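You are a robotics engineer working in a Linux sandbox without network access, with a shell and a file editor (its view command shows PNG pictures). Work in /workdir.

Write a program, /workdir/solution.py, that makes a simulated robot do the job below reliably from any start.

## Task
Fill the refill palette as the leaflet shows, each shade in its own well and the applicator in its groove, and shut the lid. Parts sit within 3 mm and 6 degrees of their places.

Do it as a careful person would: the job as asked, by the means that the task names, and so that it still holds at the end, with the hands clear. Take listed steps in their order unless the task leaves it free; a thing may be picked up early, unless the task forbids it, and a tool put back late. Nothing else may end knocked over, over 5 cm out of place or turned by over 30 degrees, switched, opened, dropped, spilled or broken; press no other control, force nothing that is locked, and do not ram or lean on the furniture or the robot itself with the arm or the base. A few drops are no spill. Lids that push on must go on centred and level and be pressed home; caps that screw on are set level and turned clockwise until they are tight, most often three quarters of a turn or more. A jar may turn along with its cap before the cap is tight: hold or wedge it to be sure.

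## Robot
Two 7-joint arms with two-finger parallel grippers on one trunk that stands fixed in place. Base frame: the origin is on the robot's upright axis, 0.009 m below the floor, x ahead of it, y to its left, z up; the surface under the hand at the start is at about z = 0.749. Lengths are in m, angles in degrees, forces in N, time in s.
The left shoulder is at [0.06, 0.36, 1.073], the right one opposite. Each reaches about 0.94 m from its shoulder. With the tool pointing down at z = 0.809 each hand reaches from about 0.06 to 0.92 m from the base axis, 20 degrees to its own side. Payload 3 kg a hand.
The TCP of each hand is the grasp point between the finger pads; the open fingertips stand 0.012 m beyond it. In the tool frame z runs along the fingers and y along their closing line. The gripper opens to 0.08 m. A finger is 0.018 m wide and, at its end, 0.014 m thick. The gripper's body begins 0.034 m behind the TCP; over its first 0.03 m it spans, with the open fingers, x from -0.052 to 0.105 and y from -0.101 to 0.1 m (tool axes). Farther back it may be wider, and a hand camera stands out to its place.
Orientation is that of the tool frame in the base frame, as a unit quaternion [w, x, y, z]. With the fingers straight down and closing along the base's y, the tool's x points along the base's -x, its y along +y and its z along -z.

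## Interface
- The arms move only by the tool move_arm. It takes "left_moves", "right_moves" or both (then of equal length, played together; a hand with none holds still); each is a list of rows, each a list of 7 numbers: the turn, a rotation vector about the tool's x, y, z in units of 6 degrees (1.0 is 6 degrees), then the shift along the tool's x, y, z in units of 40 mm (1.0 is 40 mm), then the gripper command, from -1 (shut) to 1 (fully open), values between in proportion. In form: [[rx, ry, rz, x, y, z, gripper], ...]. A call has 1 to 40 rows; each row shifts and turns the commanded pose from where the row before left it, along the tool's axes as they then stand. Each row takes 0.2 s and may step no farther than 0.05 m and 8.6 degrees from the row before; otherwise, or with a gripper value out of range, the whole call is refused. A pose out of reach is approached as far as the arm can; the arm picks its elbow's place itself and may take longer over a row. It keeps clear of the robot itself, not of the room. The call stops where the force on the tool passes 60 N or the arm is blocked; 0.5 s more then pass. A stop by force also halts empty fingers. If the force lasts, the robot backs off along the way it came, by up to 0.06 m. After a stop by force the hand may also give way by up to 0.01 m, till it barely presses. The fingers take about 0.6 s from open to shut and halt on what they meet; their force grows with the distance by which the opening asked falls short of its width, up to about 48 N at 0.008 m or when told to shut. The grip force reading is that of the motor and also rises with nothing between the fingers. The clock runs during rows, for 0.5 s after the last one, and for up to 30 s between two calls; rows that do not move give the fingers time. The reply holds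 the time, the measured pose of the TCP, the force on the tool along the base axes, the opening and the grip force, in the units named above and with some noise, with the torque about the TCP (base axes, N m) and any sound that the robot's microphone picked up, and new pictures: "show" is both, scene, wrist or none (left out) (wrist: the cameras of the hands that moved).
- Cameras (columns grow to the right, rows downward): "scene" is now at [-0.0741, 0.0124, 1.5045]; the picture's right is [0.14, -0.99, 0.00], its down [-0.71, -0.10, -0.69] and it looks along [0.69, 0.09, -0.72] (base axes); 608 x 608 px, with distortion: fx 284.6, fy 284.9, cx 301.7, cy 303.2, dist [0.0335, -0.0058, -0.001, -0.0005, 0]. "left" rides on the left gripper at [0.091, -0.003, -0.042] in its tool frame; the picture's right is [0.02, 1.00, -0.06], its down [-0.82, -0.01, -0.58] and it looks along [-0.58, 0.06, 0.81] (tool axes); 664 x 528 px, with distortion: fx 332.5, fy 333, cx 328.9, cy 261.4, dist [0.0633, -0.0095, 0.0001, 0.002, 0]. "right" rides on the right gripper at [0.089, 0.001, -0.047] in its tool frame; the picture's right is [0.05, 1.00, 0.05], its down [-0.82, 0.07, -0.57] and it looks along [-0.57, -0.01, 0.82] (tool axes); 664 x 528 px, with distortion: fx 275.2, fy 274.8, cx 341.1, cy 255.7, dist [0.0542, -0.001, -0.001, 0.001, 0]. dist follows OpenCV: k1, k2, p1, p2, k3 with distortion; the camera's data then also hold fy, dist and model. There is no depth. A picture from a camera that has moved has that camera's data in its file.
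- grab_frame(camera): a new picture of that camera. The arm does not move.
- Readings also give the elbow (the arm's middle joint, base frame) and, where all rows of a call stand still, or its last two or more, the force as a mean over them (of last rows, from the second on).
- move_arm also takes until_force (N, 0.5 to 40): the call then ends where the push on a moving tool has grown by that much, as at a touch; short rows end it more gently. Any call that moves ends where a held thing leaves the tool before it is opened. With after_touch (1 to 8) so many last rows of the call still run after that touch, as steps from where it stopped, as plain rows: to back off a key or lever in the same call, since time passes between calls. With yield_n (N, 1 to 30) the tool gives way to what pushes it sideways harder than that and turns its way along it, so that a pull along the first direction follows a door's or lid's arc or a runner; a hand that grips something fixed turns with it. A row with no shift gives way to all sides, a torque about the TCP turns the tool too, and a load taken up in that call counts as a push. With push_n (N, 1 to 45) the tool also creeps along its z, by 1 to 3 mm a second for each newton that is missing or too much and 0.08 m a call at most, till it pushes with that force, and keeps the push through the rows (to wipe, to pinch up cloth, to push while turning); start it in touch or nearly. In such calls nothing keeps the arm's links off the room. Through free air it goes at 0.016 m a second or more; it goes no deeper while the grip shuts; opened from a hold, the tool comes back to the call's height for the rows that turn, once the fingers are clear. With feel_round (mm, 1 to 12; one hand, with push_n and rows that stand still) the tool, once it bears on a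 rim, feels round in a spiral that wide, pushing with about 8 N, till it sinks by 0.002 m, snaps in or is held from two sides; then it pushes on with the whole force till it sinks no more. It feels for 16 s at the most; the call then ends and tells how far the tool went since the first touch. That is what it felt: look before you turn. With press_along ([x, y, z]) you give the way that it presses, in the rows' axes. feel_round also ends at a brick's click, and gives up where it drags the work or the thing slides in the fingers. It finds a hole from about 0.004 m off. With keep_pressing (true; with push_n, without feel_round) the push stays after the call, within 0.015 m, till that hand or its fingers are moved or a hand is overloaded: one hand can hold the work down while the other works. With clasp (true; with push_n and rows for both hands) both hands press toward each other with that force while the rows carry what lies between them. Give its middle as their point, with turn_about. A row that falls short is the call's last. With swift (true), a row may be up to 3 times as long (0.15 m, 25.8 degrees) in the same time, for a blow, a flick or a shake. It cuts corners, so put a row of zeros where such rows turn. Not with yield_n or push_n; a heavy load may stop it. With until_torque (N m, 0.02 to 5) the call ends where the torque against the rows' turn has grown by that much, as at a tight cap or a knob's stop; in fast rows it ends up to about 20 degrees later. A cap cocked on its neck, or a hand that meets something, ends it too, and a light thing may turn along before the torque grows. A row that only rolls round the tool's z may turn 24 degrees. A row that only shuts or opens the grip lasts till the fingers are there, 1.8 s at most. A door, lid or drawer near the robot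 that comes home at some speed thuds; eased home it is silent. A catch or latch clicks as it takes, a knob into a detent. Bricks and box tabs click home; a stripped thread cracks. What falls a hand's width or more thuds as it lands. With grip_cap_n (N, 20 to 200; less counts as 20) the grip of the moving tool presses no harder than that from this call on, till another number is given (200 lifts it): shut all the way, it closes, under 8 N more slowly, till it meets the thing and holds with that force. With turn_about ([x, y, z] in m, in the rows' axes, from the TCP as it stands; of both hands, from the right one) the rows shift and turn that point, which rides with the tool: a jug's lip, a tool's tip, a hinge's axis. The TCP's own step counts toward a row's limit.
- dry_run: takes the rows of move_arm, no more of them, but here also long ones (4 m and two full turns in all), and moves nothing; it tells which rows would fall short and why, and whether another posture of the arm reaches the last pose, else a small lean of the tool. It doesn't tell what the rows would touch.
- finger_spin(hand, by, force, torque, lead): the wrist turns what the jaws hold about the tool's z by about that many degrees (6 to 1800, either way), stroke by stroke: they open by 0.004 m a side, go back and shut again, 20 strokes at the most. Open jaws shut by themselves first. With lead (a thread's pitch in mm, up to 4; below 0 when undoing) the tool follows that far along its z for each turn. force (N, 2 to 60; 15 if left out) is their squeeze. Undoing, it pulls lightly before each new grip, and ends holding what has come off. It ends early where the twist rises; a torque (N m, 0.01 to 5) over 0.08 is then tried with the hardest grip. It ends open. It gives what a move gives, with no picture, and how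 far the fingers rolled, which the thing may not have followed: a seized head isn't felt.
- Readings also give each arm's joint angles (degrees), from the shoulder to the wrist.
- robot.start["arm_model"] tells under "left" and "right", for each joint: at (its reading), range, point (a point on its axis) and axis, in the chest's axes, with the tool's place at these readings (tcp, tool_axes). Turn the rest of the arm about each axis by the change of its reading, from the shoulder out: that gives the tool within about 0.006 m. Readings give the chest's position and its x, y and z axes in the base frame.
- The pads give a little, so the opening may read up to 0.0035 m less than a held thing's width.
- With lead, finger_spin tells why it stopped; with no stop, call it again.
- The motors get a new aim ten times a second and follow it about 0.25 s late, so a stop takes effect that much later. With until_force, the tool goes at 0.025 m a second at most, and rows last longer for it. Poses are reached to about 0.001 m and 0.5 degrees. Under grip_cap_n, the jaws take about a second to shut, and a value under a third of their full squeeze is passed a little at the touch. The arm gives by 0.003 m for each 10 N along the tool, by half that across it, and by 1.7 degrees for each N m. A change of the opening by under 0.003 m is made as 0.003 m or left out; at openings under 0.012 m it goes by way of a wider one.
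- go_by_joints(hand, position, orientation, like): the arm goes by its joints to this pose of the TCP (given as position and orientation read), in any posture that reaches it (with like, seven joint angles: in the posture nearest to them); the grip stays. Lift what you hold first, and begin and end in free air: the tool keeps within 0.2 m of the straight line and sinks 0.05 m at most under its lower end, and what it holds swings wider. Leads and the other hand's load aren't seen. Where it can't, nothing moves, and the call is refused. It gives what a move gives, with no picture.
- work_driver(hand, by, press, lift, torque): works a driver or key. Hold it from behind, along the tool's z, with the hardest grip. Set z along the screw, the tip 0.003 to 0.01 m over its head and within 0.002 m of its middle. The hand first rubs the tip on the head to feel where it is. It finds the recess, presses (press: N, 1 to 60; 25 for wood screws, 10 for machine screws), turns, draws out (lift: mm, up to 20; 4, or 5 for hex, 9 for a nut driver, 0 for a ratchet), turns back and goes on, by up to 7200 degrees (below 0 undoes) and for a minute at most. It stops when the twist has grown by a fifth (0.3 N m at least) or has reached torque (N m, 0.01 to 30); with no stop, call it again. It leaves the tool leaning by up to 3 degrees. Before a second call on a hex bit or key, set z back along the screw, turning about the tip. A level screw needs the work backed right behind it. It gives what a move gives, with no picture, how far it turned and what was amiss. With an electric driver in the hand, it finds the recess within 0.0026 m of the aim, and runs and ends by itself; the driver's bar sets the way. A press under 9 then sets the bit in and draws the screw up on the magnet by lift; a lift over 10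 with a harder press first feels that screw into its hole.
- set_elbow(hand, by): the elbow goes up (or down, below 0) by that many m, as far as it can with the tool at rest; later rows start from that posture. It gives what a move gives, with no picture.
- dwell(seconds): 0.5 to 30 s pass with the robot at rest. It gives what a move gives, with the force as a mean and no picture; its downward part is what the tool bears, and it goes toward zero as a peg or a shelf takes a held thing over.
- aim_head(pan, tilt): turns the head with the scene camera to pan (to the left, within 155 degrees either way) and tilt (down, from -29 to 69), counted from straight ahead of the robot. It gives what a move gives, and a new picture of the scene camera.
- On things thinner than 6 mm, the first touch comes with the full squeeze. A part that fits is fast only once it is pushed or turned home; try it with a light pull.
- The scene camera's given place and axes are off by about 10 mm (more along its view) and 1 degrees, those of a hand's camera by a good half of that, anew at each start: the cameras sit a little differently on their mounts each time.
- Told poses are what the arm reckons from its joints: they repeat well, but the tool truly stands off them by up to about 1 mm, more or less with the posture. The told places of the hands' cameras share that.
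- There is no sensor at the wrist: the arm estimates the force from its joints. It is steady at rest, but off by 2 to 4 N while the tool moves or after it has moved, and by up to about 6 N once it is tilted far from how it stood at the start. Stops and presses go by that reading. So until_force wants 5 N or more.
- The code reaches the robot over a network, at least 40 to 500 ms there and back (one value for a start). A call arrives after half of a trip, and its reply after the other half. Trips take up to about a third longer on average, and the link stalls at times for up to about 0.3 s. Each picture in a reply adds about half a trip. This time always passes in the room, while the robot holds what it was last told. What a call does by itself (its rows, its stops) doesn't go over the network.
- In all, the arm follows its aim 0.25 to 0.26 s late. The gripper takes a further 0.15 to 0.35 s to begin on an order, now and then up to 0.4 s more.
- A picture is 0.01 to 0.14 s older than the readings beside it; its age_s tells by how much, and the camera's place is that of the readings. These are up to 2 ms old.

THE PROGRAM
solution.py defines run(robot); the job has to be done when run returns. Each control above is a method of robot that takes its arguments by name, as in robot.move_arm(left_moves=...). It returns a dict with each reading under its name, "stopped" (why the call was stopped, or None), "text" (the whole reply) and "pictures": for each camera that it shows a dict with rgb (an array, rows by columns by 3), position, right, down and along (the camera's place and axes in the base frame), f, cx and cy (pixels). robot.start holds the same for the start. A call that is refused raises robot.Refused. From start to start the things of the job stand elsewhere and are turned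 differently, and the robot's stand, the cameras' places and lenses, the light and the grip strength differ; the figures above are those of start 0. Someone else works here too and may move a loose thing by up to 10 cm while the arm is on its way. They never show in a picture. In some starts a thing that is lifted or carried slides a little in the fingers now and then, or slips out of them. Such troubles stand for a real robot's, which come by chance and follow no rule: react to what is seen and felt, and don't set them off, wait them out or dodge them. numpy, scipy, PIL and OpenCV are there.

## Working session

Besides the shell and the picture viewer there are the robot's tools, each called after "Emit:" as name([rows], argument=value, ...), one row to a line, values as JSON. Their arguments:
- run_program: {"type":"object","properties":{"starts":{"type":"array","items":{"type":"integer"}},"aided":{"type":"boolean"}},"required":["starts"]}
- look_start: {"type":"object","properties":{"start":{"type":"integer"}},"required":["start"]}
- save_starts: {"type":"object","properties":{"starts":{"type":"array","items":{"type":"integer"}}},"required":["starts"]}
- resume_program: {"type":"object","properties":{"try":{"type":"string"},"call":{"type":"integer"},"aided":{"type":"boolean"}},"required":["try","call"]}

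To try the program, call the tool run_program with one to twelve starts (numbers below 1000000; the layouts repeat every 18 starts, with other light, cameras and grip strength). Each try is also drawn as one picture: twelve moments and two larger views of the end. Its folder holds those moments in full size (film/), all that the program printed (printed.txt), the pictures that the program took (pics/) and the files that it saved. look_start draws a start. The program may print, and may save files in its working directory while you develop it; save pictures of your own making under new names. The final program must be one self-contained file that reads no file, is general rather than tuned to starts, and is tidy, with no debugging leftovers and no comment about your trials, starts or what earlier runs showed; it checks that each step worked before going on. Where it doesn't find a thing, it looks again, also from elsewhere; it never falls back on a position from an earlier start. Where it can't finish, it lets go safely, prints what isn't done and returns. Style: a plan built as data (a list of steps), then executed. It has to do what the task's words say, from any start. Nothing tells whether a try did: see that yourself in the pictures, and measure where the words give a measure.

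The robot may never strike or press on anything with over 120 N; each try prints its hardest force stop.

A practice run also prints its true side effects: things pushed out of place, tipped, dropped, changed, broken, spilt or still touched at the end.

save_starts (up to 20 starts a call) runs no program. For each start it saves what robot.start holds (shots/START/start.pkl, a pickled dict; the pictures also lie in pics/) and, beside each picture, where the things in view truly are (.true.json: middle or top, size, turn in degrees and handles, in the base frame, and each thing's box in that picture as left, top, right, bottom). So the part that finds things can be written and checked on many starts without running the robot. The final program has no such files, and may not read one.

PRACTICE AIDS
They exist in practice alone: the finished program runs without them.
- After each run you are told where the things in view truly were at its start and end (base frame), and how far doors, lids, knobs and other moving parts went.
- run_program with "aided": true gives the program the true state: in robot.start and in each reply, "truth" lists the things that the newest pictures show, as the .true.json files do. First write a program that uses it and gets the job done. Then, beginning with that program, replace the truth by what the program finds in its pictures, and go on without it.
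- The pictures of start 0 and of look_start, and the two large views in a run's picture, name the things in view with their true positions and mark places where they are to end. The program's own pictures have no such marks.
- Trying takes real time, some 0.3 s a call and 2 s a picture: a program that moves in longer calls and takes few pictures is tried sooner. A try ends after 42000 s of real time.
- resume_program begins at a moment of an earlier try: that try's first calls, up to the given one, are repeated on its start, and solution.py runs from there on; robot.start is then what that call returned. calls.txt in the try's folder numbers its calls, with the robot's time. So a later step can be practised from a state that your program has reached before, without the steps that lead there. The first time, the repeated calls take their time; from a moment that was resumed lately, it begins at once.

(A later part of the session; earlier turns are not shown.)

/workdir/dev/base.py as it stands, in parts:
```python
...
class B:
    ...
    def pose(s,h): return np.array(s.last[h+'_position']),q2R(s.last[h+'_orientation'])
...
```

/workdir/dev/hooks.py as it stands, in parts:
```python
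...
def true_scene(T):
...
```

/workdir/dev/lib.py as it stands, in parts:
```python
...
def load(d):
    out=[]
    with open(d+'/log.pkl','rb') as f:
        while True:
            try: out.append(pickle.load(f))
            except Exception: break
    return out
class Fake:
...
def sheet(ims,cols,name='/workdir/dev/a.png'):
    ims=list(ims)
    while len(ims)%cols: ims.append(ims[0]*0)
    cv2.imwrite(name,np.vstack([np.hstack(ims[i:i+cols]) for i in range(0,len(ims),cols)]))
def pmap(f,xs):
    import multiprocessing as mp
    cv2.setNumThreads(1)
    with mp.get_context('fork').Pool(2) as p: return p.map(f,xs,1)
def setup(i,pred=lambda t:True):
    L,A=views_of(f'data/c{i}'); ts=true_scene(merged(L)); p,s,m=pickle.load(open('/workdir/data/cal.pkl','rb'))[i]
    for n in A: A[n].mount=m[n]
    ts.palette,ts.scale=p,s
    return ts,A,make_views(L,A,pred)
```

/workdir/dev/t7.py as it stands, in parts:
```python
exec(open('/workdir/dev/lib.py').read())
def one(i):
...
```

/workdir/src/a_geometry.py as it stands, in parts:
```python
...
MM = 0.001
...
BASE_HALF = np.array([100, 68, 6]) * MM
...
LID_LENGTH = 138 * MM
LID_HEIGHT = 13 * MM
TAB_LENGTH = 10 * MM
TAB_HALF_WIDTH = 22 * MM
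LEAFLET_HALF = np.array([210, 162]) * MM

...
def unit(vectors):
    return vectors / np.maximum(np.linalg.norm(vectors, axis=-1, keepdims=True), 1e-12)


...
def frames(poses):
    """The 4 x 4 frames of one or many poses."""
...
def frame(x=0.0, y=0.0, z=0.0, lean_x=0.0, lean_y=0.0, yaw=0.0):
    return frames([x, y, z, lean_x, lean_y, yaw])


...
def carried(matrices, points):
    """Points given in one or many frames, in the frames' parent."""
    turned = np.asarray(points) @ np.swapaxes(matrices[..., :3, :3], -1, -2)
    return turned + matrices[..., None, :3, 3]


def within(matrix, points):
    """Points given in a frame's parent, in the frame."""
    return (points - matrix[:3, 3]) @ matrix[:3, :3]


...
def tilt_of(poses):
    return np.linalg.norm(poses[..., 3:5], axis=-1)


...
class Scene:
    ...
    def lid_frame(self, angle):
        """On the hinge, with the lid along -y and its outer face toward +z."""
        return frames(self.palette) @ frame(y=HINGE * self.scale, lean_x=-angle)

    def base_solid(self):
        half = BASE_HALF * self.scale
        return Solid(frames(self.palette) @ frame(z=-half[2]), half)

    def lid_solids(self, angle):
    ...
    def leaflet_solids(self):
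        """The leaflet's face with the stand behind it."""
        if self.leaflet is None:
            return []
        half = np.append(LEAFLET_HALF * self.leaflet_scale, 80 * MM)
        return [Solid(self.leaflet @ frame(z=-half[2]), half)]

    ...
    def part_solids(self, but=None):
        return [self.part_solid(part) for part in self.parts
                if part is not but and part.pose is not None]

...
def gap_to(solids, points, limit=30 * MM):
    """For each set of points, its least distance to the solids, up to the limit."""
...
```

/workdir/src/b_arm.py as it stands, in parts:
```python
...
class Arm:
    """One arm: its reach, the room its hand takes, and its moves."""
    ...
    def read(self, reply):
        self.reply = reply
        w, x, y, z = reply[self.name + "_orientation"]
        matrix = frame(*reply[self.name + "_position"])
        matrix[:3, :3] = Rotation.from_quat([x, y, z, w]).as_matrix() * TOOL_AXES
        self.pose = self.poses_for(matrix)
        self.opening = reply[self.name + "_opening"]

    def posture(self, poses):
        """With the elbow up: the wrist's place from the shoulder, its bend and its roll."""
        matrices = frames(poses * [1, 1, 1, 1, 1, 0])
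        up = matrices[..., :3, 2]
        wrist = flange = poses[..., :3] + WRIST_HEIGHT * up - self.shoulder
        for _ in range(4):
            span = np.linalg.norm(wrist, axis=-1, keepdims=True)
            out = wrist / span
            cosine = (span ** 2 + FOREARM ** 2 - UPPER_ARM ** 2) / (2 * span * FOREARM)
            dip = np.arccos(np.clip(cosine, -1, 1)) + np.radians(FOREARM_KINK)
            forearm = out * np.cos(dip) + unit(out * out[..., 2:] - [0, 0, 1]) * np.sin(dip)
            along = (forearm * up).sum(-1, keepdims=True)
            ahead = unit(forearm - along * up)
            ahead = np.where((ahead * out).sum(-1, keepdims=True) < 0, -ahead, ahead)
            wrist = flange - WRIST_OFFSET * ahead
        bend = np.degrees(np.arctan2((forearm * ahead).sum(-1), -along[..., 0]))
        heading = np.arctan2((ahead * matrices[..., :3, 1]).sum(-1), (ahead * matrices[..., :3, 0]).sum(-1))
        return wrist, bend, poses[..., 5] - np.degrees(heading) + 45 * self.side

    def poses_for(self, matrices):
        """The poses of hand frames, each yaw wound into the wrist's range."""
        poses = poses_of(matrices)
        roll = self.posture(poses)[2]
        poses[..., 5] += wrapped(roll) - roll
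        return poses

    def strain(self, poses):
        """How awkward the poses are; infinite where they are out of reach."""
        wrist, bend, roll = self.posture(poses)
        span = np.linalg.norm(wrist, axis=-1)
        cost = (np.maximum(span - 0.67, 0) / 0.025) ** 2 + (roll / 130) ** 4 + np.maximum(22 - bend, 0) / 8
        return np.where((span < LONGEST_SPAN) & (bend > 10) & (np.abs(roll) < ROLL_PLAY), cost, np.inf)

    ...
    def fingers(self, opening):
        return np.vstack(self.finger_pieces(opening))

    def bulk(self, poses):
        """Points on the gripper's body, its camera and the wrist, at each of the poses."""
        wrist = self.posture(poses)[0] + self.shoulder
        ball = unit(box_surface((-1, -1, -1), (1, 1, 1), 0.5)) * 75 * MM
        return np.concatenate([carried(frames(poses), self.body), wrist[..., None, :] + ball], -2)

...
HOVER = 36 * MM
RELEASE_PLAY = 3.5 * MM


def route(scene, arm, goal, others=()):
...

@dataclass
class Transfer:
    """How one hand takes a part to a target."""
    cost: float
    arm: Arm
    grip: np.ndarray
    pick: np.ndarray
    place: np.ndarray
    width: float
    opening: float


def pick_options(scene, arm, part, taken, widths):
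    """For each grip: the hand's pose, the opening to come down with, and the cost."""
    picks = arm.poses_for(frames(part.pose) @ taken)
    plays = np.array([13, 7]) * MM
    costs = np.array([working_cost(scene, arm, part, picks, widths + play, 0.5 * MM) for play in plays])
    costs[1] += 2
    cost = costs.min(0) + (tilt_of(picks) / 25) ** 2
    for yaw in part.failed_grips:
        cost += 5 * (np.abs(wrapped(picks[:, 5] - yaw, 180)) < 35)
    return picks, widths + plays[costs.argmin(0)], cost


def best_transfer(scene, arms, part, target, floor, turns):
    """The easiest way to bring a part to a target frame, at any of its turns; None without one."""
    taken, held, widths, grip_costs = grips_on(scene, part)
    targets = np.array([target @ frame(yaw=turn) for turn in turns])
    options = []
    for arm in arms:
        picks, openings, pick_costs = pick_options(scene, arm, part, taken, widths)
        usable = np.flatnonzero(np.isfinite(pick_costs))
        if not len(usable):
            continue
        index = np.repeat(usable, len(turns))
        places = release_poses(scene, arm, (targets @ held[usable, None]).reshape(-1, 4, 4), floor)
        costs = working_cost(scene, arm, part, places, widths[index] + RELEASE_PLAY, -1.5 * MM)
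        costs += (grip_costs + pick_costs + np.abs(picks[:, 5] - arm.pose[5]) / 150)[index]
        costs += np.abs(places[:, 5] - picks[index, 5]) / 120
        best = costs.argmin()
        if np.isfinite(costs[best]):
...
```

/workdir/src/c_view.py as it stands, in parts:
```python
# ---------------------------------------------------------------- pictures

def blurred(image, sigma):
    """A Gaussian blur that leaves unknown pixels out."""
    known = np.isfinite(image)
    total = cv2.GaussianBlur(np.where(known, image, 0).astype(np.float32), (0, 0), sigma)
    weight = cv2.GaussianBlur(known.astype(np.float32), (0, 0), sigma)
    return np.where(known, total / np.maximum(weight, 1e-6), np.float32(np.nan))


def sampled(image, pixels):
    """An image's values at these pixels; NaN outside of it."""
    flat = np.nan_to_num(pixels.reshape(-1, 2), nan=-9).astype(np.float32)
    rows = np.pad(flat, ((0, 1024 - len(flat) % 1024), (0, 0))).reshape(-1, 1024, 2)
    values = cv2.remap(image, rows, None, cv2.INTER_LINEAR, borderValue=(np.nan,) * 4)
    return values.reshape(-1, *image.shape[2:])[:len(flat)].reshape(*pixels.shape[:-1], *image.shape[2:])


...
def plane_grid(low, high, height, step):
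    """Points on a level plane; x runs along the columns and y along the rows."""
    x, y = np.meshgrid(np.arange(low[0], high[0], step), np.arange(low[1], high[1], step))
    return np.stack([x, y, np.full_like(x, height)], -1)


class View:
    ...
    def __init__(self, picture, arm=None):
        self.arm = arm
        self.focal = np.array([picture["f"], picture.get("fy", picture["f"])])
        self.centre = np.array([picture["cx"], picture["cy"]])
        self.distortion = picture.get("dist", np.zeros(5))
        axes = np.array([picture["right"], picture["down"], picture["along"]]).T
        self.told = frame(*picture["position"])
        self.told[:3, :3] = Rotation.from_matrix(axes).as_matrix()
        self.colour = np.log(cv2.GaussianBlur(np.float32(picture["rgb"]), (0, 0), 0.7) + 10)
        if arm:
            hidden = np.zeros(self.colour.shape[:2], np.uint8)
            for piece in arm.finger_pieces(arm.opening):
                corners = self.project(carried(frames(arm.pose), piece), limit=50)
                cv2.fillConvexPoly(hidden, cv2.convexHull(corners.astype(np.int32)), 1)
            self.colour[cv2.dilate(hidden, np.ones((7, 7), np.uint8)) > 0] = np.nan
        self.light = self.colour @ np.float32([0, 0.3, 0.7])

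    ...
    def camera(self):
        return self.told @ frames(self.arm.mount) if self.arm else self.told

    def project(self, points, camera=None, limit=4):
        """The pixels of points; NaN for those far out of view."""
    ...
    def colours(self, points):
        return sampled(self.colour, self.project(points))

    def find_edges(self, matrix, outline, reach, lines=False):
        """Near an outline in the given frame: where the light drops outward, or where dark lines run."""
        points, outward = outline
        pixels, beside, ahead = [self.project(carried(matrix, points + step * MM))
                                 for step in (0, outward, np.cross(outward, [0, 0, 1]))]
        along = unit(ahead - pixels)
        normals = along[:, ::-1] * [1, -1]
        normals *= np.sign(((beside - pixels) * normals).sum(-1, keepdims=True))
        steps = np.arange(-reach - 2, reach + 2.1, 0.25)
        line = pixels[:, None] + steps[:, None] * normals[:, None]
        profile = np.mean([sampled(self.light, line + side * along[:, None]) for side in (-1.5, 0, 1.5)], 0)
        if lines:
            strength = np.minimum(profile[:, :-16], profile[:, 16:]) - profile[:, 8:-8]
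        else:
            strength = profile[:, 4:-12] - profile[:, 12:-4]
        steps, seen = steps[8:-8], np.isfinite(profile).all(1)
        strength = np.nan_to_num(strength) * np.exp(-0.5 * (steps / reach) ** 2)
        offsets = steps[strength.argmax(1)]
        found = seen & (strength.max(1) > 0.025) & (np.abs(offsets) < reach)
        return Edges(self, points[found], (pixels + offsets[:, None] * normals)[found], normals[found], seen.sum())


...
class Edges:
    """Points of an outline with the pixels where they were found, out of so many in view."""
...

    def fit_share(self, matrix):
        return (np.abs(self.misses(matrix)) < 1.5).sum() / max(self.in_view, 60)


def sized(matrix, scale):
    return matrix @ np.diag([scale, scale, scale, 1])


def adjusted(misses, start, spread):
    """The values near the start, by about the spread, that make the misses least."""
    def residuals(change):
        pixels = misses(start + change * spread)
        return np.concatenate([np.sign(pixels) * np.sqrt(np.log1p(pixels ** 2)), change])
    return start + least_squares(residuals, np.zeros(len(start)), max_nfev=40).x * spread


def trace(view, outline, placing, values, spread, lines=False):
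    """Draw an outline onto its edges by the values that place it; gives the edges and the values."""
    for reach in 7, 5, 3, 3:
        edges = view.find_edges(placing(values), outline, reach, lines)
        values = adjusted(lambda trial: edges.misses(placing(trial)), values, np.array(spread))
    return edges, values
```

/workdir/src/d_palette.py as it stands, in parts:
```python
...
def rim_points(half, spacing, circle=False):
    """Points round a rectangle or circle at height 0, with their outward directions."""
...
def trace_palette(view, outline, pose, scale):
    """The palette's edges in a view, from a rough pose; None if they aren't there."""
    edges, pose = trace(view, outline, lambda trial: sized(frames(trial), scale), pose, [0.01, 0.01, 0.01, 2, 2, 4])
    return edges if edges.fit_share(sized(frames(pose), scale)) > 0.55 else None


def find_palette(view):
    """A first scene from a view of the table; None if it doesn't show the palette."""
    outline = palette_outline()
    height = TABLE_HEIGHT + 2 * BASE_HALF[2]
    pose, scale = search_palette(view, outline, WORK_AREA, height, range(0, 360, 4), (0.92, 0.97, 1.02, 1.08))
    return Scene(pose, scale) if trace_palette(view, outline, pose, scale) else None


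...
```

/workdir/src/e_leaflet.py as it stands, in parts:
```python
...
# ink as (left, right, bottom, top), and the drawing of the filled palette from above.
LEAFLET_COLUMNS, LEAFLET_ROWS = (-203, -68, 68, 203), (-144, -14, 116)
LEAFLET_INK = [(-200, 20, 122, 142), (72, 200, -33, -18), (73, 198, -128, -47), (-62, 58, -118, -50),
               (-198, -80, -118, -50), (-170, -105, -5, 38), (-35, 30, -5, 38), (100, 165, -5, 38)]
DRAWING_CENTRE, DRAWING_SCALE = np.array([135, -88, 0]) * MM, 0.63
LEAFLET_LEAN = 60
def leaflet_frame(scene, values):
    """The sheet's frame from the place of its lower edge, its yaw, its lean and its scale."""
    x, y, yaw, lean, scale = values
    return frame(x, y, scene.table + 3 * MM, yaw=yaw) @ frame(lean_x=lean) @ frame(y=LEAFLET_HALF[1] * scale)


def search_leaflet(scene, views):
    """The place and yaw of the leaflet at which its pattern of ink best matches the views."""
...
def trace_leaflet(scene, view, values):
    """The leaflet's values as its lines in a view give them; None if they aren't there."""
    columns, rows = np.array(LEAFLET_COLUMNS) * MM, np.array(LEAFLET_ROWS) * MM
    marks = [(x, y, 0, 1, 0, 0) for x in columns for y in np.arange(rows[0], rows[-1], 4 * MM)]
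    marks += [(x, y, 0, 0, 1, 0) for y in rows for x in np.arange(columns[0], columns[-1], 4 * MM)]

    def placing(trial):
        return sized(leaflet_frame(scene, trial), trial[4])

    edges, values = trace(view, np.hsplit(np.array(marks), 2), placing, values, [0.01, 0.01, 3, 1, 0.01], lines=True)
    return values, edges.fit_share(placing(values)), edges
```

View /workdir/dev/a.png

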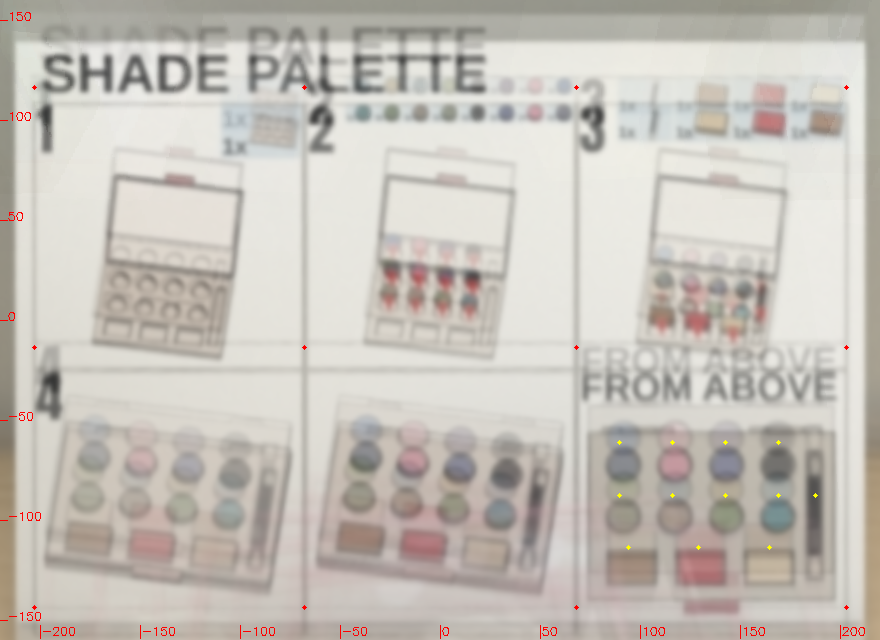

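```bash
cd /workdir && sed -i 's/LEAFLET_HALF = np.array(\[210, 162\])/LEAFLET_HALF = np.array([210, 150])/' src/a_geometry.py && sed -i 's/(-144, -14, 116)/(-145, -13, 119)/; s/np.array(\[135, -88, 0\]) \* MM, 0.63/np.array([135.8, -86.3, 0]) * MM, 0.615/; s/(-200, 20, 122, 142), (72, 200, -33, -18), (73, 198, -128, -47)/(-200, 20, 125, 144), (72, 200, -30, -15), (73, 198, -128, -45)/' src/e_leaflet.py && cat >> src/d_palette.py <<'E'


def lid_angle(scene, views):
    """The angle at which the lid's pink frame stands out most in the views; None if it hardly does."""
    points, outward = rim_points((BASE_HALF[0] - MM, LID_LENGTH / 2 - MM), 4 * MM)
    keep = outward[:, 1] < 0.5
    points = (points[keep] + [0, -LID_LENGTH / 2, 2 * MM]) * scene.scale
    ahead = points + np.cross(outward[keep], [0, 0, MM])
    angles = np.arange(0, 150, 0.5)
    lids = np.array([scene.lid_frame(angle) for angle in angles])
    ridges = []
    for view in views:
        pink = blurred(view.colour @ np.float32([1.2, -2, 0.8]), 1)
        pixels = view.project(carried(lids, points))
        distance = np.linalg.norm(carried(lids, points) - view.camera[:3, 3], axis=-1, keepdims=True)
        across = unit(view.project(carried(lids, ahead)) - pixels)[..., ::-1] * [1, -1]
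        across *= 2 + 5 * MM * view.focal[0] / distance
        beside = np.maximum(sampled(pink, pixels + across), sampled(pink, pixels - across))
        ridges.append(np.nan_to_num(np.clip(sampled(pink, pixels) - beside, -0.1, 0.3)).mean(1))
    scores = np.mean(ridges, 0)
    return (angles[scores.argmax()] if scores.max() > 0.02 else None), scores
E
OMP_NUM_THREADS=1 python dev/t7.py | cut -c1-110 | sed -n '1,3p;15,18p'; python - <<'E'
exec(open('/workdir/dev/lib.py').read())
def one(i):
    ts,A,V=setup(i,lambda t:t=='calib'); V=V[:5]; o=''
    for W in V,V[:1],V[1:2],V[3:4]:
        a,s=lid_angle(ts,W); far=np.abs(np.arange(0,150,.5)-140)>6; o+=' %s %.3f/%.3f'%(a,s.max(),s[far].max())
    print(i,o,flush=True)
pmap(one,range(0,18,2))
out=[]
for i in range(18):
    ts,A,V=setup(i); F=sized(ts.lid_frame(140),ts.scale); c=carried(F,[[0,-.143,.005]])[0]
    for v in V:
        d=np.linalg.norm(v.camera[:3,3]-c); q=v.project(c)
        if d<.135 and np.isfinite(v.colours(c[None])).all() and 80<q[0]<584 and 60<q[1]<468 and v.arm.name=='left':
            x,y=q.astype(int); im=cv2.resize((v.rgb[y-60:y+60,x-80:x+80,::-1]*1.4).clip(0,255).astype(np.uint8),None,fx=2.5,fy=2.5,interpolation=cv2.INTER_CUBIC)
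            for z,col in(0,(255,0,0)),(7,(0,255,0)),(11,(0,255,255)):
                for p in v.project(carried(F,np.array([[u,-r,z] for u in(-22,22) for r in(138,148)])*MM)): cv2.circle(im,tuple(((p-[x-80,y-60]+.5)*2.5).astype(int)),1,col,-1)
            im=im[::-1,::-1].copy(); cv2.putText(im,str((within(ts.lid_frame(140),v.camera[:3,3])*1e3+[0,143,0]).round()),(3,14),0,.45,(0,0,255)); out.append(im)
print(len(out)); sheet(out[::max(1,len(out)//6)][:6],3)
E
```

```text
1 [ 2  2 -3 -2] [ 6  5 -8  3] [-1  2 -4  0] [59.622  1.001] 0.70 [-4  4 -4  0] 0.90 3s
0 [ 2  3 -4  1] [ 2  3 -4  1] [ 1  4 -5  0] [59.855  1.007] 0.78 [-3  6 -5  0] 0.96 3s
2 [  4   7 -10  -2] [ 1  6 -8  3] [-1  3 -3  0] [60.022  1.005] 0.86 [-4  5 -3  0] 0.85 3s
14 [ 5  4 -6  0] [-1  4 -6  0] [-1  5 -4 -1] [60.152  1.006] 0.86 [-4  5 -4 -1] 0.91 3s
15 [ 3  4 -5 -2] [-3  4 -5 -2] [-1  3 -3  0] [59.927  1.002] 0.83 [-5  5 -4  0] 0.95 3s
16 [ 12   9 -14  -1] [ 0  5 -7 -1] [ 1  4 -4  0] [60.139  1.004] 0.76 [-3  5 -4  0] 0.78 3s
17 [ 2  5 -7  1] [ 2  5 -7  1] [ 0  5 -5 -1] [59.878  1.007] 0.74 [-3  5 -5 -1] 0.91 3s
2  140.5 0.119/0.046 140.0 0.227/0.041 140.5 0.141/0.070 141.0 0.151/0.136
0  141.0 0.054/0.013 140.0 0.059/0.023 141.0 0.125/0.033 90.0 0.036/0.036
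6  140.5 0.149/0.067 140.0 0.238/0.063 140.5 0.199/0.083 141.5 0.214/0.140
4  141.0 0.143/0.046 141.0 0.232/0.051 140.5 0.210/0.049 141.0 0.140/0.063
8  140.0 0.080/0.030 139.0 0.041/0.034 139.5 0.037/0.011 139.5 0.147/0.053
10  139.5 0.107/0.020 140.0 0.188/0.057 141.0 0.191/0.047 139.5 0.092/0.041
12  140.5 0.127/0.033 140.5 0.218/0.045 140.5 0.192/0.031 141.5 0.134/0.088
14  140.0 0.122/0.037 140.5 0.178/0.075 140.5 0.175/0.030 139.5 0.124/0.043
16  140.0 0.103/0.035 140.0 0.220/0.043 140.5 0.103/0.052 140.0 0.162/0.083
0Traceback (most recent call last):
  File "<stdin>", line 18, in <module>
  File "<string>", line 41, in sheet
    return _nx.concatenate(arrs, 0, dtype=dtype, casting=casting)
           ~~~~~~~~~~~~~~~^^^^^^^^^^^^^^^^^^^^^^^^^^^^^^^^^^^^^^^
ValueError: need at least one array to concatenate
```

View /workdir/dev/a.png

```text
The path /workdir/dev/a.png does not exist. Please provide a valid path.
```

```bash
cd /workdir && python - <<'E'
exec(open('/workdir/dev/lib.py').read())
out=[]
for i in 0,4,8,9,12,15,16:
    ts,A,V=setup(i); F=sized(ts.lid_frame(140),ts.scale); c=carried(F,[[0,-.143,.005]])[0]
    for v in V:
        d=np.linalg.norm(v.camera[:3,3]-c); q=v.project(c)
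        if d<.2 and np.isfinite(v.colours(c[None])).all() and 66<q[0]<598 and 50<q[1]<478:
            x,y=q.astype(int); im=cv2.resize((v.rgb[y-50:y+50,x-66:x+66,::-1]*1.4).clip(0,255).astype(np.uint8),None,fx=3,fy=3,interpolation=cv2.INTER_CUBIC)
            for z,col in(0,(255,0,0)),(7,(0,255,0)),(11,(0,255,255)):
                for p in v.project(carried(F,np.array([[u,-r,z] for u in(-22,22) for r in(138,148)])*MM)): cv2.circle(im,tuple(((p-[x-66,y-50]+.5)*3).astype(int)),1,col,-1)
            im=im[::-1,::-1].copy(); w=(within(ts.lid_frame(140),v.camera[:3,3])*1e3+[0,143,0]).round(); cv2.putText(im,str(w),(3,14),0,.45,(0,0,255)); out.append((w[2]/d,im))
out=[im for _,im in sorted(out,key=lambda x:x[0])]
print(len(out)); sheet([out[int(k)] for k in np.linspace(0,len(out)-1,6)],3)
E
```

```text
6
```

View /workdir/dev/a.png

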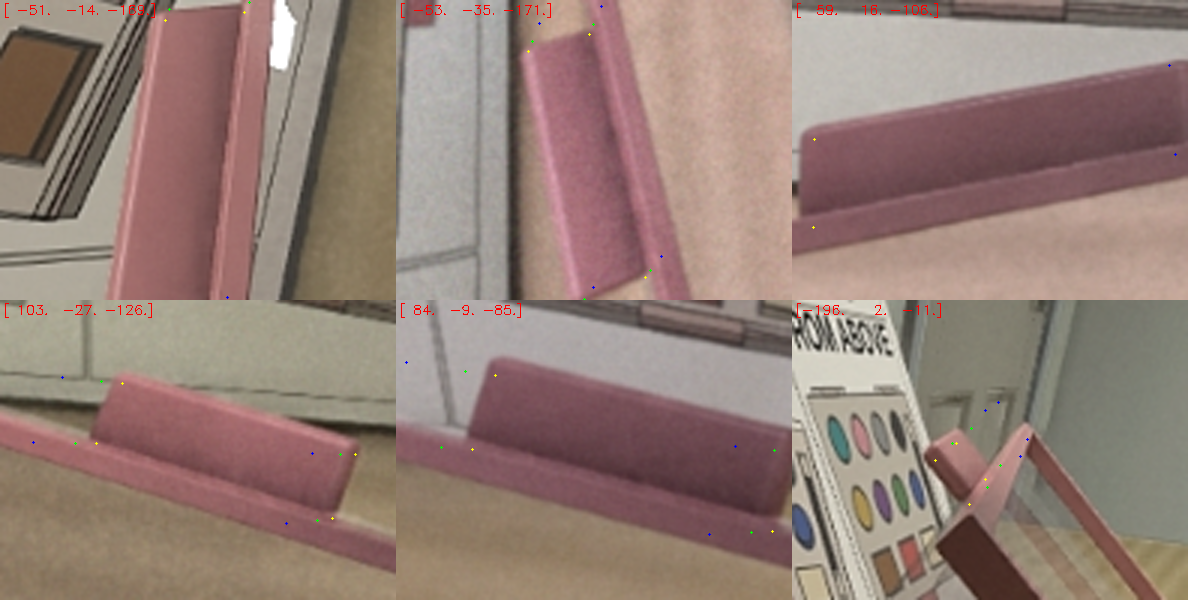

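```bash
cd /workdir && sed -i 's/TAB_LENGTH = 10 \* MM/TAB_LENGTH = 12 * MM/; s/^TAB_HALF_WIDTH = 22 \* MM/TAB_HALF_WIDTH = 22 * MM\nTAB_HEIGHT = 10.5 * MM/' src/a_geometry.py && python - <<'E'
s=open('src/b_arm.py').read()
i=s.index('@dataclass\nclass Sweep')
s=s[:i]+'''@dataclass
class Swing:
    """How a hand holds the lid by the ends of its tab and turns with it to an angle."""
    cost: float
    arm: Arm
    angle: float
    entry: np.ndarray
    arc: np.ndarray
    leave: np.ndarray


def tab_grip(scene, arm, pitch, yaw):
    """The hand's frame in the lid's, with the fingers beside the tab and just clear of the lid."""
    grip = frame(z=TAB_HEIGHT * scene.scale) @ frame(lean_x=pitch, yaw=yaw) @ frame(z=2 * MM)
    points = carried(grip, arm.fingers(0))
    level = (points[:, 2] > -2 * MM) & (points[:, 2] < LID_HEIGHT * scene.scale + 3 * MM)
    return frame(y=-LID_LENGTH * scene.scale - 2 * MM - points[level, 1].max()) @ grip


def best_swing(scene, arms, goal):
    """The easiest way to swing the lid toward an angle, as far as one grip goes; None without one."""
    angles = np.linspace(scene.lid, goal, int(abs(goal - scene.lid) / 4) + 2)
    hinges = np.array([scene.lid_frame(angle) for angle in angles])
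    solids = scene.leaflet_solids() + scene.part_solids() + [scene.base_solid()]
    opening = 2 * TAB_HALF_WIDTH * scene.scale + TAB_PLAY
    options = []
    for arm, pitch, yaw in product(arms, range(0, 181, 10), (90, -90)):
        grip = tab_grip(scene, arm, pitch, yaw)
        held, clear = poses = arm.poses_for(np.array([hinges @ grip, hinges @ grip @ frame(z=40 * MM)]))
        costs = (arm.strain(poses) + (tilt_of(poses) / 45) ** 4).max(0)
        costs[(tilt_of(held) > 64) | (np.abs(held[:, 5] - held[0, 5]) > 90)] = np.inf
        count = np.isfinite(np.maximum.accumulate(costs)).sum()
        if count < 2:
            continue
        hull = arm.hull(poses[:, :count], opening)
        gaps = np.minimum(gap_to(solids, hull), hull[..., 2].min(-1) - scene.table - 6 * MM).min(0)
        gaps = np.minimum(gaps, gap_to(scene.lid_solids(scene.lid), arm.bulk(held[0])))
        costs = costs[:count] + np.where(gaps > 6 * MM, np.maximum(18 * MM - gaps, 0) / (4 * MM), np.inf)
        for last, cost in enumerate(np.maximum.accumulate(costs)):
            left = abs(goal - angles[last])
            if np.isfinite(cost) and (left == 0 or last >= 4):
                cost += left / 3 + 3 * (left > 0)
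                options.append(Swing(cost, arm, angles[last], clear[0], held[:last + 1], clear[last]))
    return min(options, key=lambda option: option.cost, default=None)
'''
s=s.replace("RELEASE_PLAY = 3.5 * MM\n","RELEASE_PLAY = 3.5 * MM\nTAB_PLAY = 18 * MM\n")
open('src/b_arm.py','w').write(s)
E
cat > dev/t5.py <<'E'
exec(open('/workdir/dev/lib.py').read())
TT=pickle.load(open('data/truth.pkl','rb'))
print([j['range'] for j in TT[0][1]['arm_model']['left']['joints']] if 'joints' in TT[0][1]['arm_model']['left'] else TT[0][1]['arm_model']['left'].keys())
for i in [int(x) for x in sys.argv[1:]] or range(18):
    T,st=TT[i]; sc=true_scene(T); arms=[Arm(Fake(st),n) for n in('left','right')]; out=[]; t0=_time.time()
    while sc.lid>10:
        w=best_swing(sc,arms,10)
        out.append(w and '%s>%d t%d-%d'%(w.arm.name[0],w.angle,tilt_of(w.arc[0]),tilt_of(w.arc[-1])))
        if not w: break
        sc.lid=w.angle
    print(i,*out,'%.0fs'%(_time.time()-t0))
E
python dev/t5.py
```

```text
dict_keys(['at', 'range', 'point', 'axis', 'slides', 'tcp', 'tool_axes'])
0 l>61 t50-28 r>10 t21-29 0s
1 l>92 t9-57 l>33 t12-46 l>10 t23-0 0s
2 r>92 t9-37 r>29 t22-40 r>10 t19-0 0s
3 None 0s
4 l>88 t9-61 l>10 t18-59 0s
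5 l>120 t39-59 l>88 t19-51 l>29 t1-60 l>10 t19-0 0s
6 l>96 t20-63 l>41 t6-48 r>10 t21-10 0s
7 l>88 t9-61 l>10 t18-59 0s
8 r>49 t60-30 r>10 t29-10 0s
9 l>76 t0-63 l>10 t26-40 0s
10 l>96 t20-63 l>29 t6-60 r>10 t19-0 0s
11 r>96 t20-63 r>29 t6-60 l>10 t19-0 0s
12 r>96 t20-63 r>29 t6-60 r>10 t19-0 0s
13 l>108 t29-61 l>57 t11-62 l>10 t7-40 0s
14 None 0s
15 r>69 t59-10 r>17 t59-7 l>10 t2-10 0s
16 r>69 t9-60 r>10 t19-40 0s
17 l>124 t20-35 l>96 t5-33 r>57 t23-62 r>10 t2-49 0s
```

```bash
cd /workdir && python - <<'E'
exec(open('/workdir/dev/lib.py').read())
TT=pickle.load(open('data/truth.pkl','rb'))
print(TT[0][1]['arm_model']['left']['range'],TT[0][1]['left_joint angles'], Arm(Fake(TT[0][1]),'left').posture(Arm(Fake(TT[0][1]),'left').pose)[1:])
for i in 3,14,17:
  T,st=TT[i]; sc=true_scene(T); a=Arm(Fake(st),'left' if i!=14 else 'right')
  for pitch in 150,160,170,180:
    for yaw in 90,-90:
      o=''
      for ang in 140,120:
        p=a.poses_for(sc.lid_frame(ang)@tab_grip(sc,a,pitch,yaw)); w,b,r=a.posture(p); o+=' | tilt %.0f span %.3f bend %.0f roll %.0f leaf %.3f lid %.3f'%(tilt_of(p),np.linalg.norm(w),b,r,gap_to(sc.leaflet_solids(),a.hull(p,.06)),gap_to(sc.lid_solids(ang),a.bulk(p)))
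      if abs(r)<150: print(i,pitch,yaw,o)
E
```

```text
[[-164.0, 164.0], [-99.0, 99.0], [-164.0, 164.0], [6.0, 174.0], [-164.0, 164.0], [-33.0, 179.0], [-209.0, 119.0]] [3.0, -0.8, 1.2, 125.2, 0.0, 55.5, 4.1] (np.float64(55.582671309580824), np.float64(49.10742150694702))
3 150 90  | tilt 10 span 0.747 bend 65 roll 58 leaf 0.030 lid 0.028 | tilt 30 span 0.657 bend 23 roll 71 leaf 0.030 lid 0.028
3 150 -90  | tilt 10 span 0.747 bend 65 roll -122 leaf 0.014 lid 0.028 | tilt 30 span 0.657 bend 23 roll -109 leaf 0.030 lid 0.028
3 160 90  | tilt 20 span 0.716 bend 49 roll 61 leaf 0.030 lid 0.026 | tilt 40 span 0.652 bend 10 roll 101 leaf 0.030 lid 0.026
3 160 -90  | tilt 20 span 0.716 bend 49 roll -119 leaf 0.030 lid 0.026 | tilt 40 span 0.652 bend 10 roll -79 leaf 0.030 lid 0.026
3 170 90  | tilt 30 span 0.694 bend 28 roll 68 leaf 0.030 lid 0.025 | tilt 50 span 0.662 bend 6 roll 137 leaf 0.030 lid 0.025
3 170 -90  | tilt 30 span 0.694 bend 28 roll -112 leaf 0.030 lid 0.025 | tilt 50 span 0.662 bend 6 roll -43 leaf 0.030 lid 0.025
3 180 -90  | tilt 40 span 0.682 bend 13 roll -93 leaf 0.030 lid 0.025 | tilt 60 span 0.666 bend 22 roll -9 leaf 0.030 lid 0.025
14 150 90  | tilt 10 span 0.755 bend 65 roll -45 leaf 0.030 lid 0.027 | tilt 30 span 0.659 bend 22 roll -46 leaf 0.030 lid 0.027
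14 150 -90  | tilt 10 span 0.755 bend 65 roll 135 leaf 0.013 lid 0.027 | tilt 30 span 0.659 bend 22 roll 134 leaf 0.030 lid 0.027
14 160 90  | tilt 20 span 0.724 bend 53 roll -46 leaf 0.030 lid 0.025 | tilt 40 span 0.641 bend 6 roll -48 leaf 0.030 lid 0.025
14 160 -90  | tilt 20 span 0.724 bend 53 roll 134 leaf 0.030 lid 0.025 | tilt 40 span 0.641 bend 6 roll 132 leaf 0.030 lid 0.025
14 170 90  | tilt 30 span 0.700 bend 28 roll -46 leaf 0.030 lid 0.024 | tilt 50 span 0.632 bend -9 roll -41 leaf 0.030 lid 0.024
14 170 -90  | tilt 30 span 0.700 bend 28 roll 134 leaf 0.030 lid 0.024 | tilt 50 span 0.632 bend -9 roll 139 leaf 0.030 lid 0.024
14 180 90  | tilt 40 span 0.685 bend 12 roll -47 leaf 0.030 lid 0.024 | tilt 60 span 0.633 bend -22 roll -44 leaf 0.030 lid 0.024
14 180 -90  | tilt 40 span 0.685 bend 12 roll 133 leaf 0.030 lid 0.024 | tilt 60 span 0.633 bend -22 roll 136 leaf 0.030 lid 0.024
17 150 90  | tilt 10 span 0.711 bend 57 roll 61 leaf 0.030 lid 0.027 | tilt 30 span 0.621 bend 19 roll 80 leaf 0.030 lid 0.027
17 150 -90  | tilt 10 span 0.711 bend 57 roll -119 leaf 0.001 lid 0.027 | tilt 30 span 0.621 bend 19 roll -100 leaf 0.030 lid 0.027
17 160 90  | tilt 20 span 0.681 bend 37 roll 66 leaf 0.030 lid 0.025 | tilt 40 span 0.637 bend 9 roll 130 leaf 0.030 lid 0.025
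17 160 -90  | tilt 20 span 0.681 bend 37 roll -114 leaf 0.022 lid 0.025 | tilt 40 span 0.637 bend 9 roll -50 leaf 0.030 lid 0.025
17 170 90  | tilt 30 span 0.659 bend 21 roll 77 leaf 0.030 lid 0.025 | tilt 50 span 0.655 bend -9 roll -22 leaf 0.030 lid 0.025
17 180 -90  | tilt 40 span 0.664 bend 10 roll -65 leaf 0.030 lid 0.024 | tilt 60 span 0.638 bend 28 roll 7 leaf 0.030 lid 0.024
```

```bash
cd /workdir && python - <<'E'
s=open('src/b_arm.py').read()
s=s.replace('''            ahead = unit(forearm - along * up)
            ahead = np.where((ahead * out).sum(-1, keepdims=True) < 0, -ahead, ahead)
''','''            in_plane = unit(np.cross(np.cross([0, 0, 1], out), up))
            lack = np.maximum(0.5 - (forearm * in_plane).sum(-1, keepdims=True), 0)
            ahead = unit(forearm - along * up + lack * in_plane)
''')
s=s.replace("np.maximum(22 - bend, 0) / 8","np.maximum(15 - bend, 0) / 12").replace("(bend > 10)","(bend > -15)")
open('src/b_arm.py','w').write(s)
s=open('src/d_palette.py').read()
s=s.replace("return (angles[scores.argmax()] if scores.max() > 0.02 else None), scores","return angles[scores.argmax()] if scores.max() > 0.02 else None")
s+='''

def palette_white(scene, view):
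    """The colour of the palette's top in a view."""
    points = rim_points(BASE_HALF - 5 * MM, 4 * MM)[0]
    return np.nanmedian(view.colours(carried(sized(frames(scene.palette), scene.scale), points)), 0)
'''
open('src/d_palette.py','w').write(s)
s=open('src/e_leaflet.py').read()
s=s.replace("    return values, edges.fit_share(placing(values)), edges\n","    return values if edges.fit_share(placing(values)) > 0.5 else None\n")
s+='''

def drawn_colours(scene, view, values):
    """The colours against the paper at some spots of each part as drawn; NaN behind the lid."""
    drawing = sized(leaflet_frame(scene, values), values[4]) @ sized(frame(*DRAWING_CENTRE), DRAWING_SCALE)
    paper = np.nanmedian(view.colours(carried(drawing, plane_grid((-0.09, 0.076), (0.09, 0.084), 0, 3 * MM))), (0, 1))
    spots = plane_grid((-6 * MM, -3 * MM), (7 * MM, 4 * MM), 0, 3 * MM).reshape(-1, 3)
    points = carried(np.array([drawing @ frame(*part.seat[:2], yaw=part.seat[2]) for part in scene.parts]), spots)
    rays = np.moveaxis(np.linspace(points, view.camera[:3, 3], 60), 0, -2)
    return np.where(gap_to(scene.lid_solids(scene.lid), rays)[..., None] > 4 * MM, view.colours(points) - paper, np.nan)
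'''
open('src/e_leaflet.py','w').write(s)
E
sed -i '/arm_model/d' dev/t5.py; python dev/t5.py 3 5 14 17; echo "import warnings; warnings.simplefilter('ignore')" >> dev/lib.py
cat > dev/t8.py <<'E'
exec(open('/workdir/dev/lib.py').read())
def one(i):
    ts,A,V=setup(i); far=[v for v in V if v.tag=='far'][0]; lf=[v for v in V if v.tag=='leaflet'][0]
    v1=trace_leaflet(ts,far,search_leaflet(ts,[far])); D=[]
    for v in [v for v in V if v.tag in('far','overview','leaflet')]:
        v2=trace_leaflet(ts,v,v1)
        if v2 is not None: D.append(drawn_colours(ts,v,v2))
    n=np.isfinite(np.concatenate(D,1)[...,0]).sum(1).min(); D=np.nanmedian(np.concatenate(D,1),1)
    W={a:np.array([palette_white(ts,v) for v in V if v.tag=='calib' and v.arm is a]) for a in A.values()}
    C=np.array([v.colours(np.array([p.pose[:3]+[0,0,.006] for p in ts.parts]))-np.median(W[v.arm],0) for v in V if v.tag in('survey','calib','overview')])
    return D,np.nanmedian(C,0),np.nanmedian(np.abs(C-np.nanmedian(C,0)),0),[np.ptp(w[:,1]) for w in W.values()],n,v1
R=pmap(one,range(18)); pickle.dump(R,open('data/col.pkl','wb'))
print([r[4] for r in R]); print(np.round([r[3] for r in R],2).ravel())
ref=R[1][0]; D=[];C=[]
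for r in R:
    o=np.concatenate([linear_sum_assignment(np.linalg.norm(ref[a:b,None]-np.nan_to_num(r[0][a:b]),axis=-1))[1]+a for a,b in((0,8),(8,11),(11,12))]); D.append(r[0][o]); C.append(r[1][o])
D,C=np.array(D),np.array(C); M=np.array([[1/3,1/3,1/3],[1,-1,0],[.5,.5,-1]]).T
np.set_printoptions(precision=2)
for k,n in enumerate('gold pink green black teal purple grey blue bronze blush cream stick'.split()):
    print(n.ljust(7),np.nanmean(D[:,k]@M,0),np.nanstd(D[:,k]@M,0),np.nanmean(C[:,k]@M,0),np.nanstd(C[:,k]@M,0))
E
OMP_NUM_THREADS=1 python dev/t8.py
```

```text
3 l>116 t29-53 r>76 t23-63 r>17 t3-62 l>10 t7-0 1s
5 l>120 t39-59 l>84 t19-55 l>33 t4-46 l>10 t23-0 1s
14 r>120 t29-49 r>92 t19-47 l>49 t17-60 l>10 t0-40 1s
17 l>108 t20-51 l>65 t1-44 l>10 t25-29 0s
[np.int64(60), np.int64(0), np.int64(30), np.int64(0), np.int64(75), np.int64(42), np.int64(45), np.int64(45), np.int64(60), np.int64(45), np.int64(45), np.int64(0), np.int64(60), np.int64(0), np.int64(3), np.int64(75), np.int64(33), np.int64(0)]
[0.14 0.24 0.18 0.1  0.11 0.17 0.13 0.16 0.15 0.15 0.09 0.08 0.18 0.16 0.09 0.19 0.1  0.17 0.16 0.24 0.2  0.15 0.2  0.16 0.14 0.19 0.16 0.09 0.13 0.13 0.1  0.14 0.1  0.21 0.11 0.19]Traceback (most recent call last):
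  File "/workdir/dev/t8.py", line 16, in <module>
    o=np.concatenate([linear_sum_assignment(np.linalg.norm(ref[a:b,None]-np.nan_to_num(r[0][a:b]),axis=-1))[1]+a for a,b in((0,8),(8,11),(11,12))]); D.append(r[0][o]); C.append(r[1][o])
                      ~~~~~~~~~~~~~~~~~~~~~^^^^^^^^^^^^^^^^^^^^^^^^^^^^^^^^^^^^^^^^^^^^^^^^^^^^^^^^^^^^^^^^
ValueError: matrix contains invalid numeric entries
```

```bash
cd /workdir && python - <<'E'
s=open('src/e_leaflet.py').read()
i=s.index('    rays = np.moveaxis')
s=s[:i]+"    return view.colours(points) - paper\n"
s=s.replace("each part as drawn; NaN behind the lid.","each part as drawn.")
open('src/e_leaflet.py','w').write(s)
E
OMP_NUM_THREADS=1 python dev/t8.py | tail -12
```

```text
gold    [-0.48  0.16  0.53] [0.02 0.02 0.07] [-0.5   0.17  0.85] [0.08 0.02 0.11]
pink    [-0.32  0.32  0.06] [0.01 0.03 0.02] [-0.3   0.43  0.03] [0.12 0.03 0.03]
green   [-0.69 -0.26  0.17] [0.02 0.02 0.03] [-0.79 -0.48  0.21] [0.09 0.05 0.04]
black   [-0.97  0.   -0.02] [0.01 0.01 0.01] [-1.22 -0.03 -0.08] [0.13 0.02 0.02]
teal    [-0.65 -0.54 -0.28] [0.02 0.06 0.03] [-0.73 -0.95 -0.52] [0.1  0.08 0.06]
purple  [-0.63  0.25 -0.27] [0.02 0.02 0.03] [-0.69  0.38 -0.48] [0.09 0.03 0.05]
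grey    [-0.46 -0.   -0.03] [0.02 0.01 0.01] [-0.41 -0.06 -0.1 ] [0.07 0.01 0.01]
blue    [-0.67 -0.18 -0.47] [0.02 0.05 0.05] [-0.75 -0.35 -0.82] [0.09 0.08 0.07]
bronze  [-0.67  0.24  0.28] [0.07 0.05 0.09] [-0.84  0.35  0.49] [0.1  0.03 0.08]
blush   [-0.59  0.56  0.24] [0.06 0.1  0.06] [-0.68  0.86  0.36] [0.07 0.05 0.09]
cream   [-0.19  0.07  0.14] [0.03 0.03 0.02] [0.04 0.02 0.14] [0.08 0.01 0.02]
stick   [-0.96  0.02  0.01] [0.04 0.01 0.01] [-1.32  0.01  0.05] [0.1  0.02 0.05]
```

```bash
cd /workdir && python - <<'E'
s=open('src/c_view.py').read()
i=s.index('    def find_edges'); j=s.index('@dataclass\nclass Edges')
s=s[:i]+'''    def find_edges(self, matrix, outline, reach, measure):
        """Near an outline in the given frame, the pixels where a measure of the colour across it peaks."""
        points, outward = outline
        pixels, beside, ahead = [self.project(carried(matrix, points + step * MM))
                                 for step in (0, outward, np.cross(outward, [0, 0, 1]))]
        along = unit(ahead - pixels)
        normals = along[:, ::-1] * [1, -1]
        normals *= np.sign(((beside - pixels) * normals).sum(-1, keepdims=True))
        steps = np.arange(-reach - 2, reach + 2.1, 0.25)
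        line = pixels[:, None] + steps[:, None] * normals[:, None]
        profiles = np.mean([sampled(self.colour, line + side * along[:, None]) for side in (-1, 0, 1)], 0)
        steps, seen = steps[8:-8], np.isfinite(profiles).all((1, 2))
        strength = np.nan_to_num(measure(profiles)) * np.exp(-0.5 * (steps / reach) ** 2)
        offsets = steps[strength.argmax(1)]
        found = seen & (strength.max(1) > 0.025) & (np.abs(offsets) < reach)
        return Edges(self, points[found], (pixels + offsets[:, None] * normals)[found], normals[found], seen.sum())


# Measures of colour profiles that run outward in quarter pixels; each is 2 px shorter at both ends.

def drop_in_light(profiles):
    light = profiles @ WHITENESS
    return light[:, 4:-12] - light[:, 12:-4]


def dark_line(profiles):
    light = profiles @ WHITENESS
    return np.minimum(light[:, :-16], light[:, 16:]) - light[:, 8:-8]


def first_change(profiles):
    change = np.tanh(np.linalg.norm(profiles - profiles[:, :4].mean(1, keepdims=True), axis=-1) / 0.6)
    return (change[:, 12:-4] - change[:, 4:-12]) / 4


'''+s[j:]
s=s.replace("self.colour @ np.float32([0, 0.3, 0.7])","self.colour @ WHITENESS").replace("pictures\n\ndef blurred","pictures\n\nWHITENESS = np.float32([0, 0.3, 0.7])\n\n\ndef blurred")
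i=s.index('    def fit_share'); j=s.index('def sized')
s=s[:i].rstrip()+'\n\n\n'+s[j:]
i=s.index('def trace(')
s=s[:i]+'''def trace(views, outline, measure, placing, values, spread):
    """Draw an outline onto its edges in the views by the values that place it.

    Gives the values, the share of the outline in view that fits, and the edges.
    """
    def misses(trial):
        matrix = placing(trial)
        return np.concatenate([edges.misses(matrix) for edges in found])

    for reach in 7, 5, 3, 3:
        found = [view.find_edges(placing(values), outline, reach, measure) for view in views]
        values = adjusted(misses, values, np.array(spread))
    in_view = max(sum(edges.in_view for edges in found), min(len(outline[0]) / 2, 60))
    return values, (np.abs(misses(values)) < 1.5).sum() / in_view, found
'''
open('src/c_view.py','w').write(s)
s=open('src/d_palette.py').read()
i=s.index('    edges, pose = trace('); j=s.index('def find_palette')
s=s[:i]+'''    _, share, (edges,) = trace([view], outline, drop_in_light, lambda trial: sized(frames(trial), scale),
                               pose, [0.01, 0.01, 0.01, 2, 2, 4])
    return edges if share > 0.55 else None


'''+s[j:]
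open('src/d_palette.py','w').write(s)
s=open('src/e_leaflet.py').read()
i=s.index('\n    def placing'); j=s.index('def drawn_colours')
s=s[:i]+'''    values, share, _ = trace([view], np.hsplit(np.array(marks), 2), dark_line,
                             lambda trial: sized(leaflet_frame(scene, trial), trial[4]),
                             values, [0.01, 0.01, 3, 1, 0.01])
    return values if share > 0.5 else None


'''+s[j:]
open('src/e_leaflet.py','w').write(s)
E
python - <<'E'
exec(open('/workdir/dev/lib.py').read())
out=[]
for i,names in (2,('eyesh2','appli0')),(7,('eyesh4','highl0')),(10,('bronz2','appli0')),(16,('eyesh5','appli0')):
    ts,A,V=setup(i,lambda t:t[6:] in names)
    for v in V:
        p=[p for p in ts.parts if p.name==v.tag[6:]][0]; x,y=np.clip(v.project(p.pose[:3]),[150,110],[514,418]).astype(int)
        im=np.nan_to_num(np.exp(v.colour)*1.3).clip(0,255).astype(np.uint8)[y-110:y+110,x-150:x+150,::-1]; out.append(im[::-1,::-1])
sheet(out,4)
E
```

```text
(no output)
```

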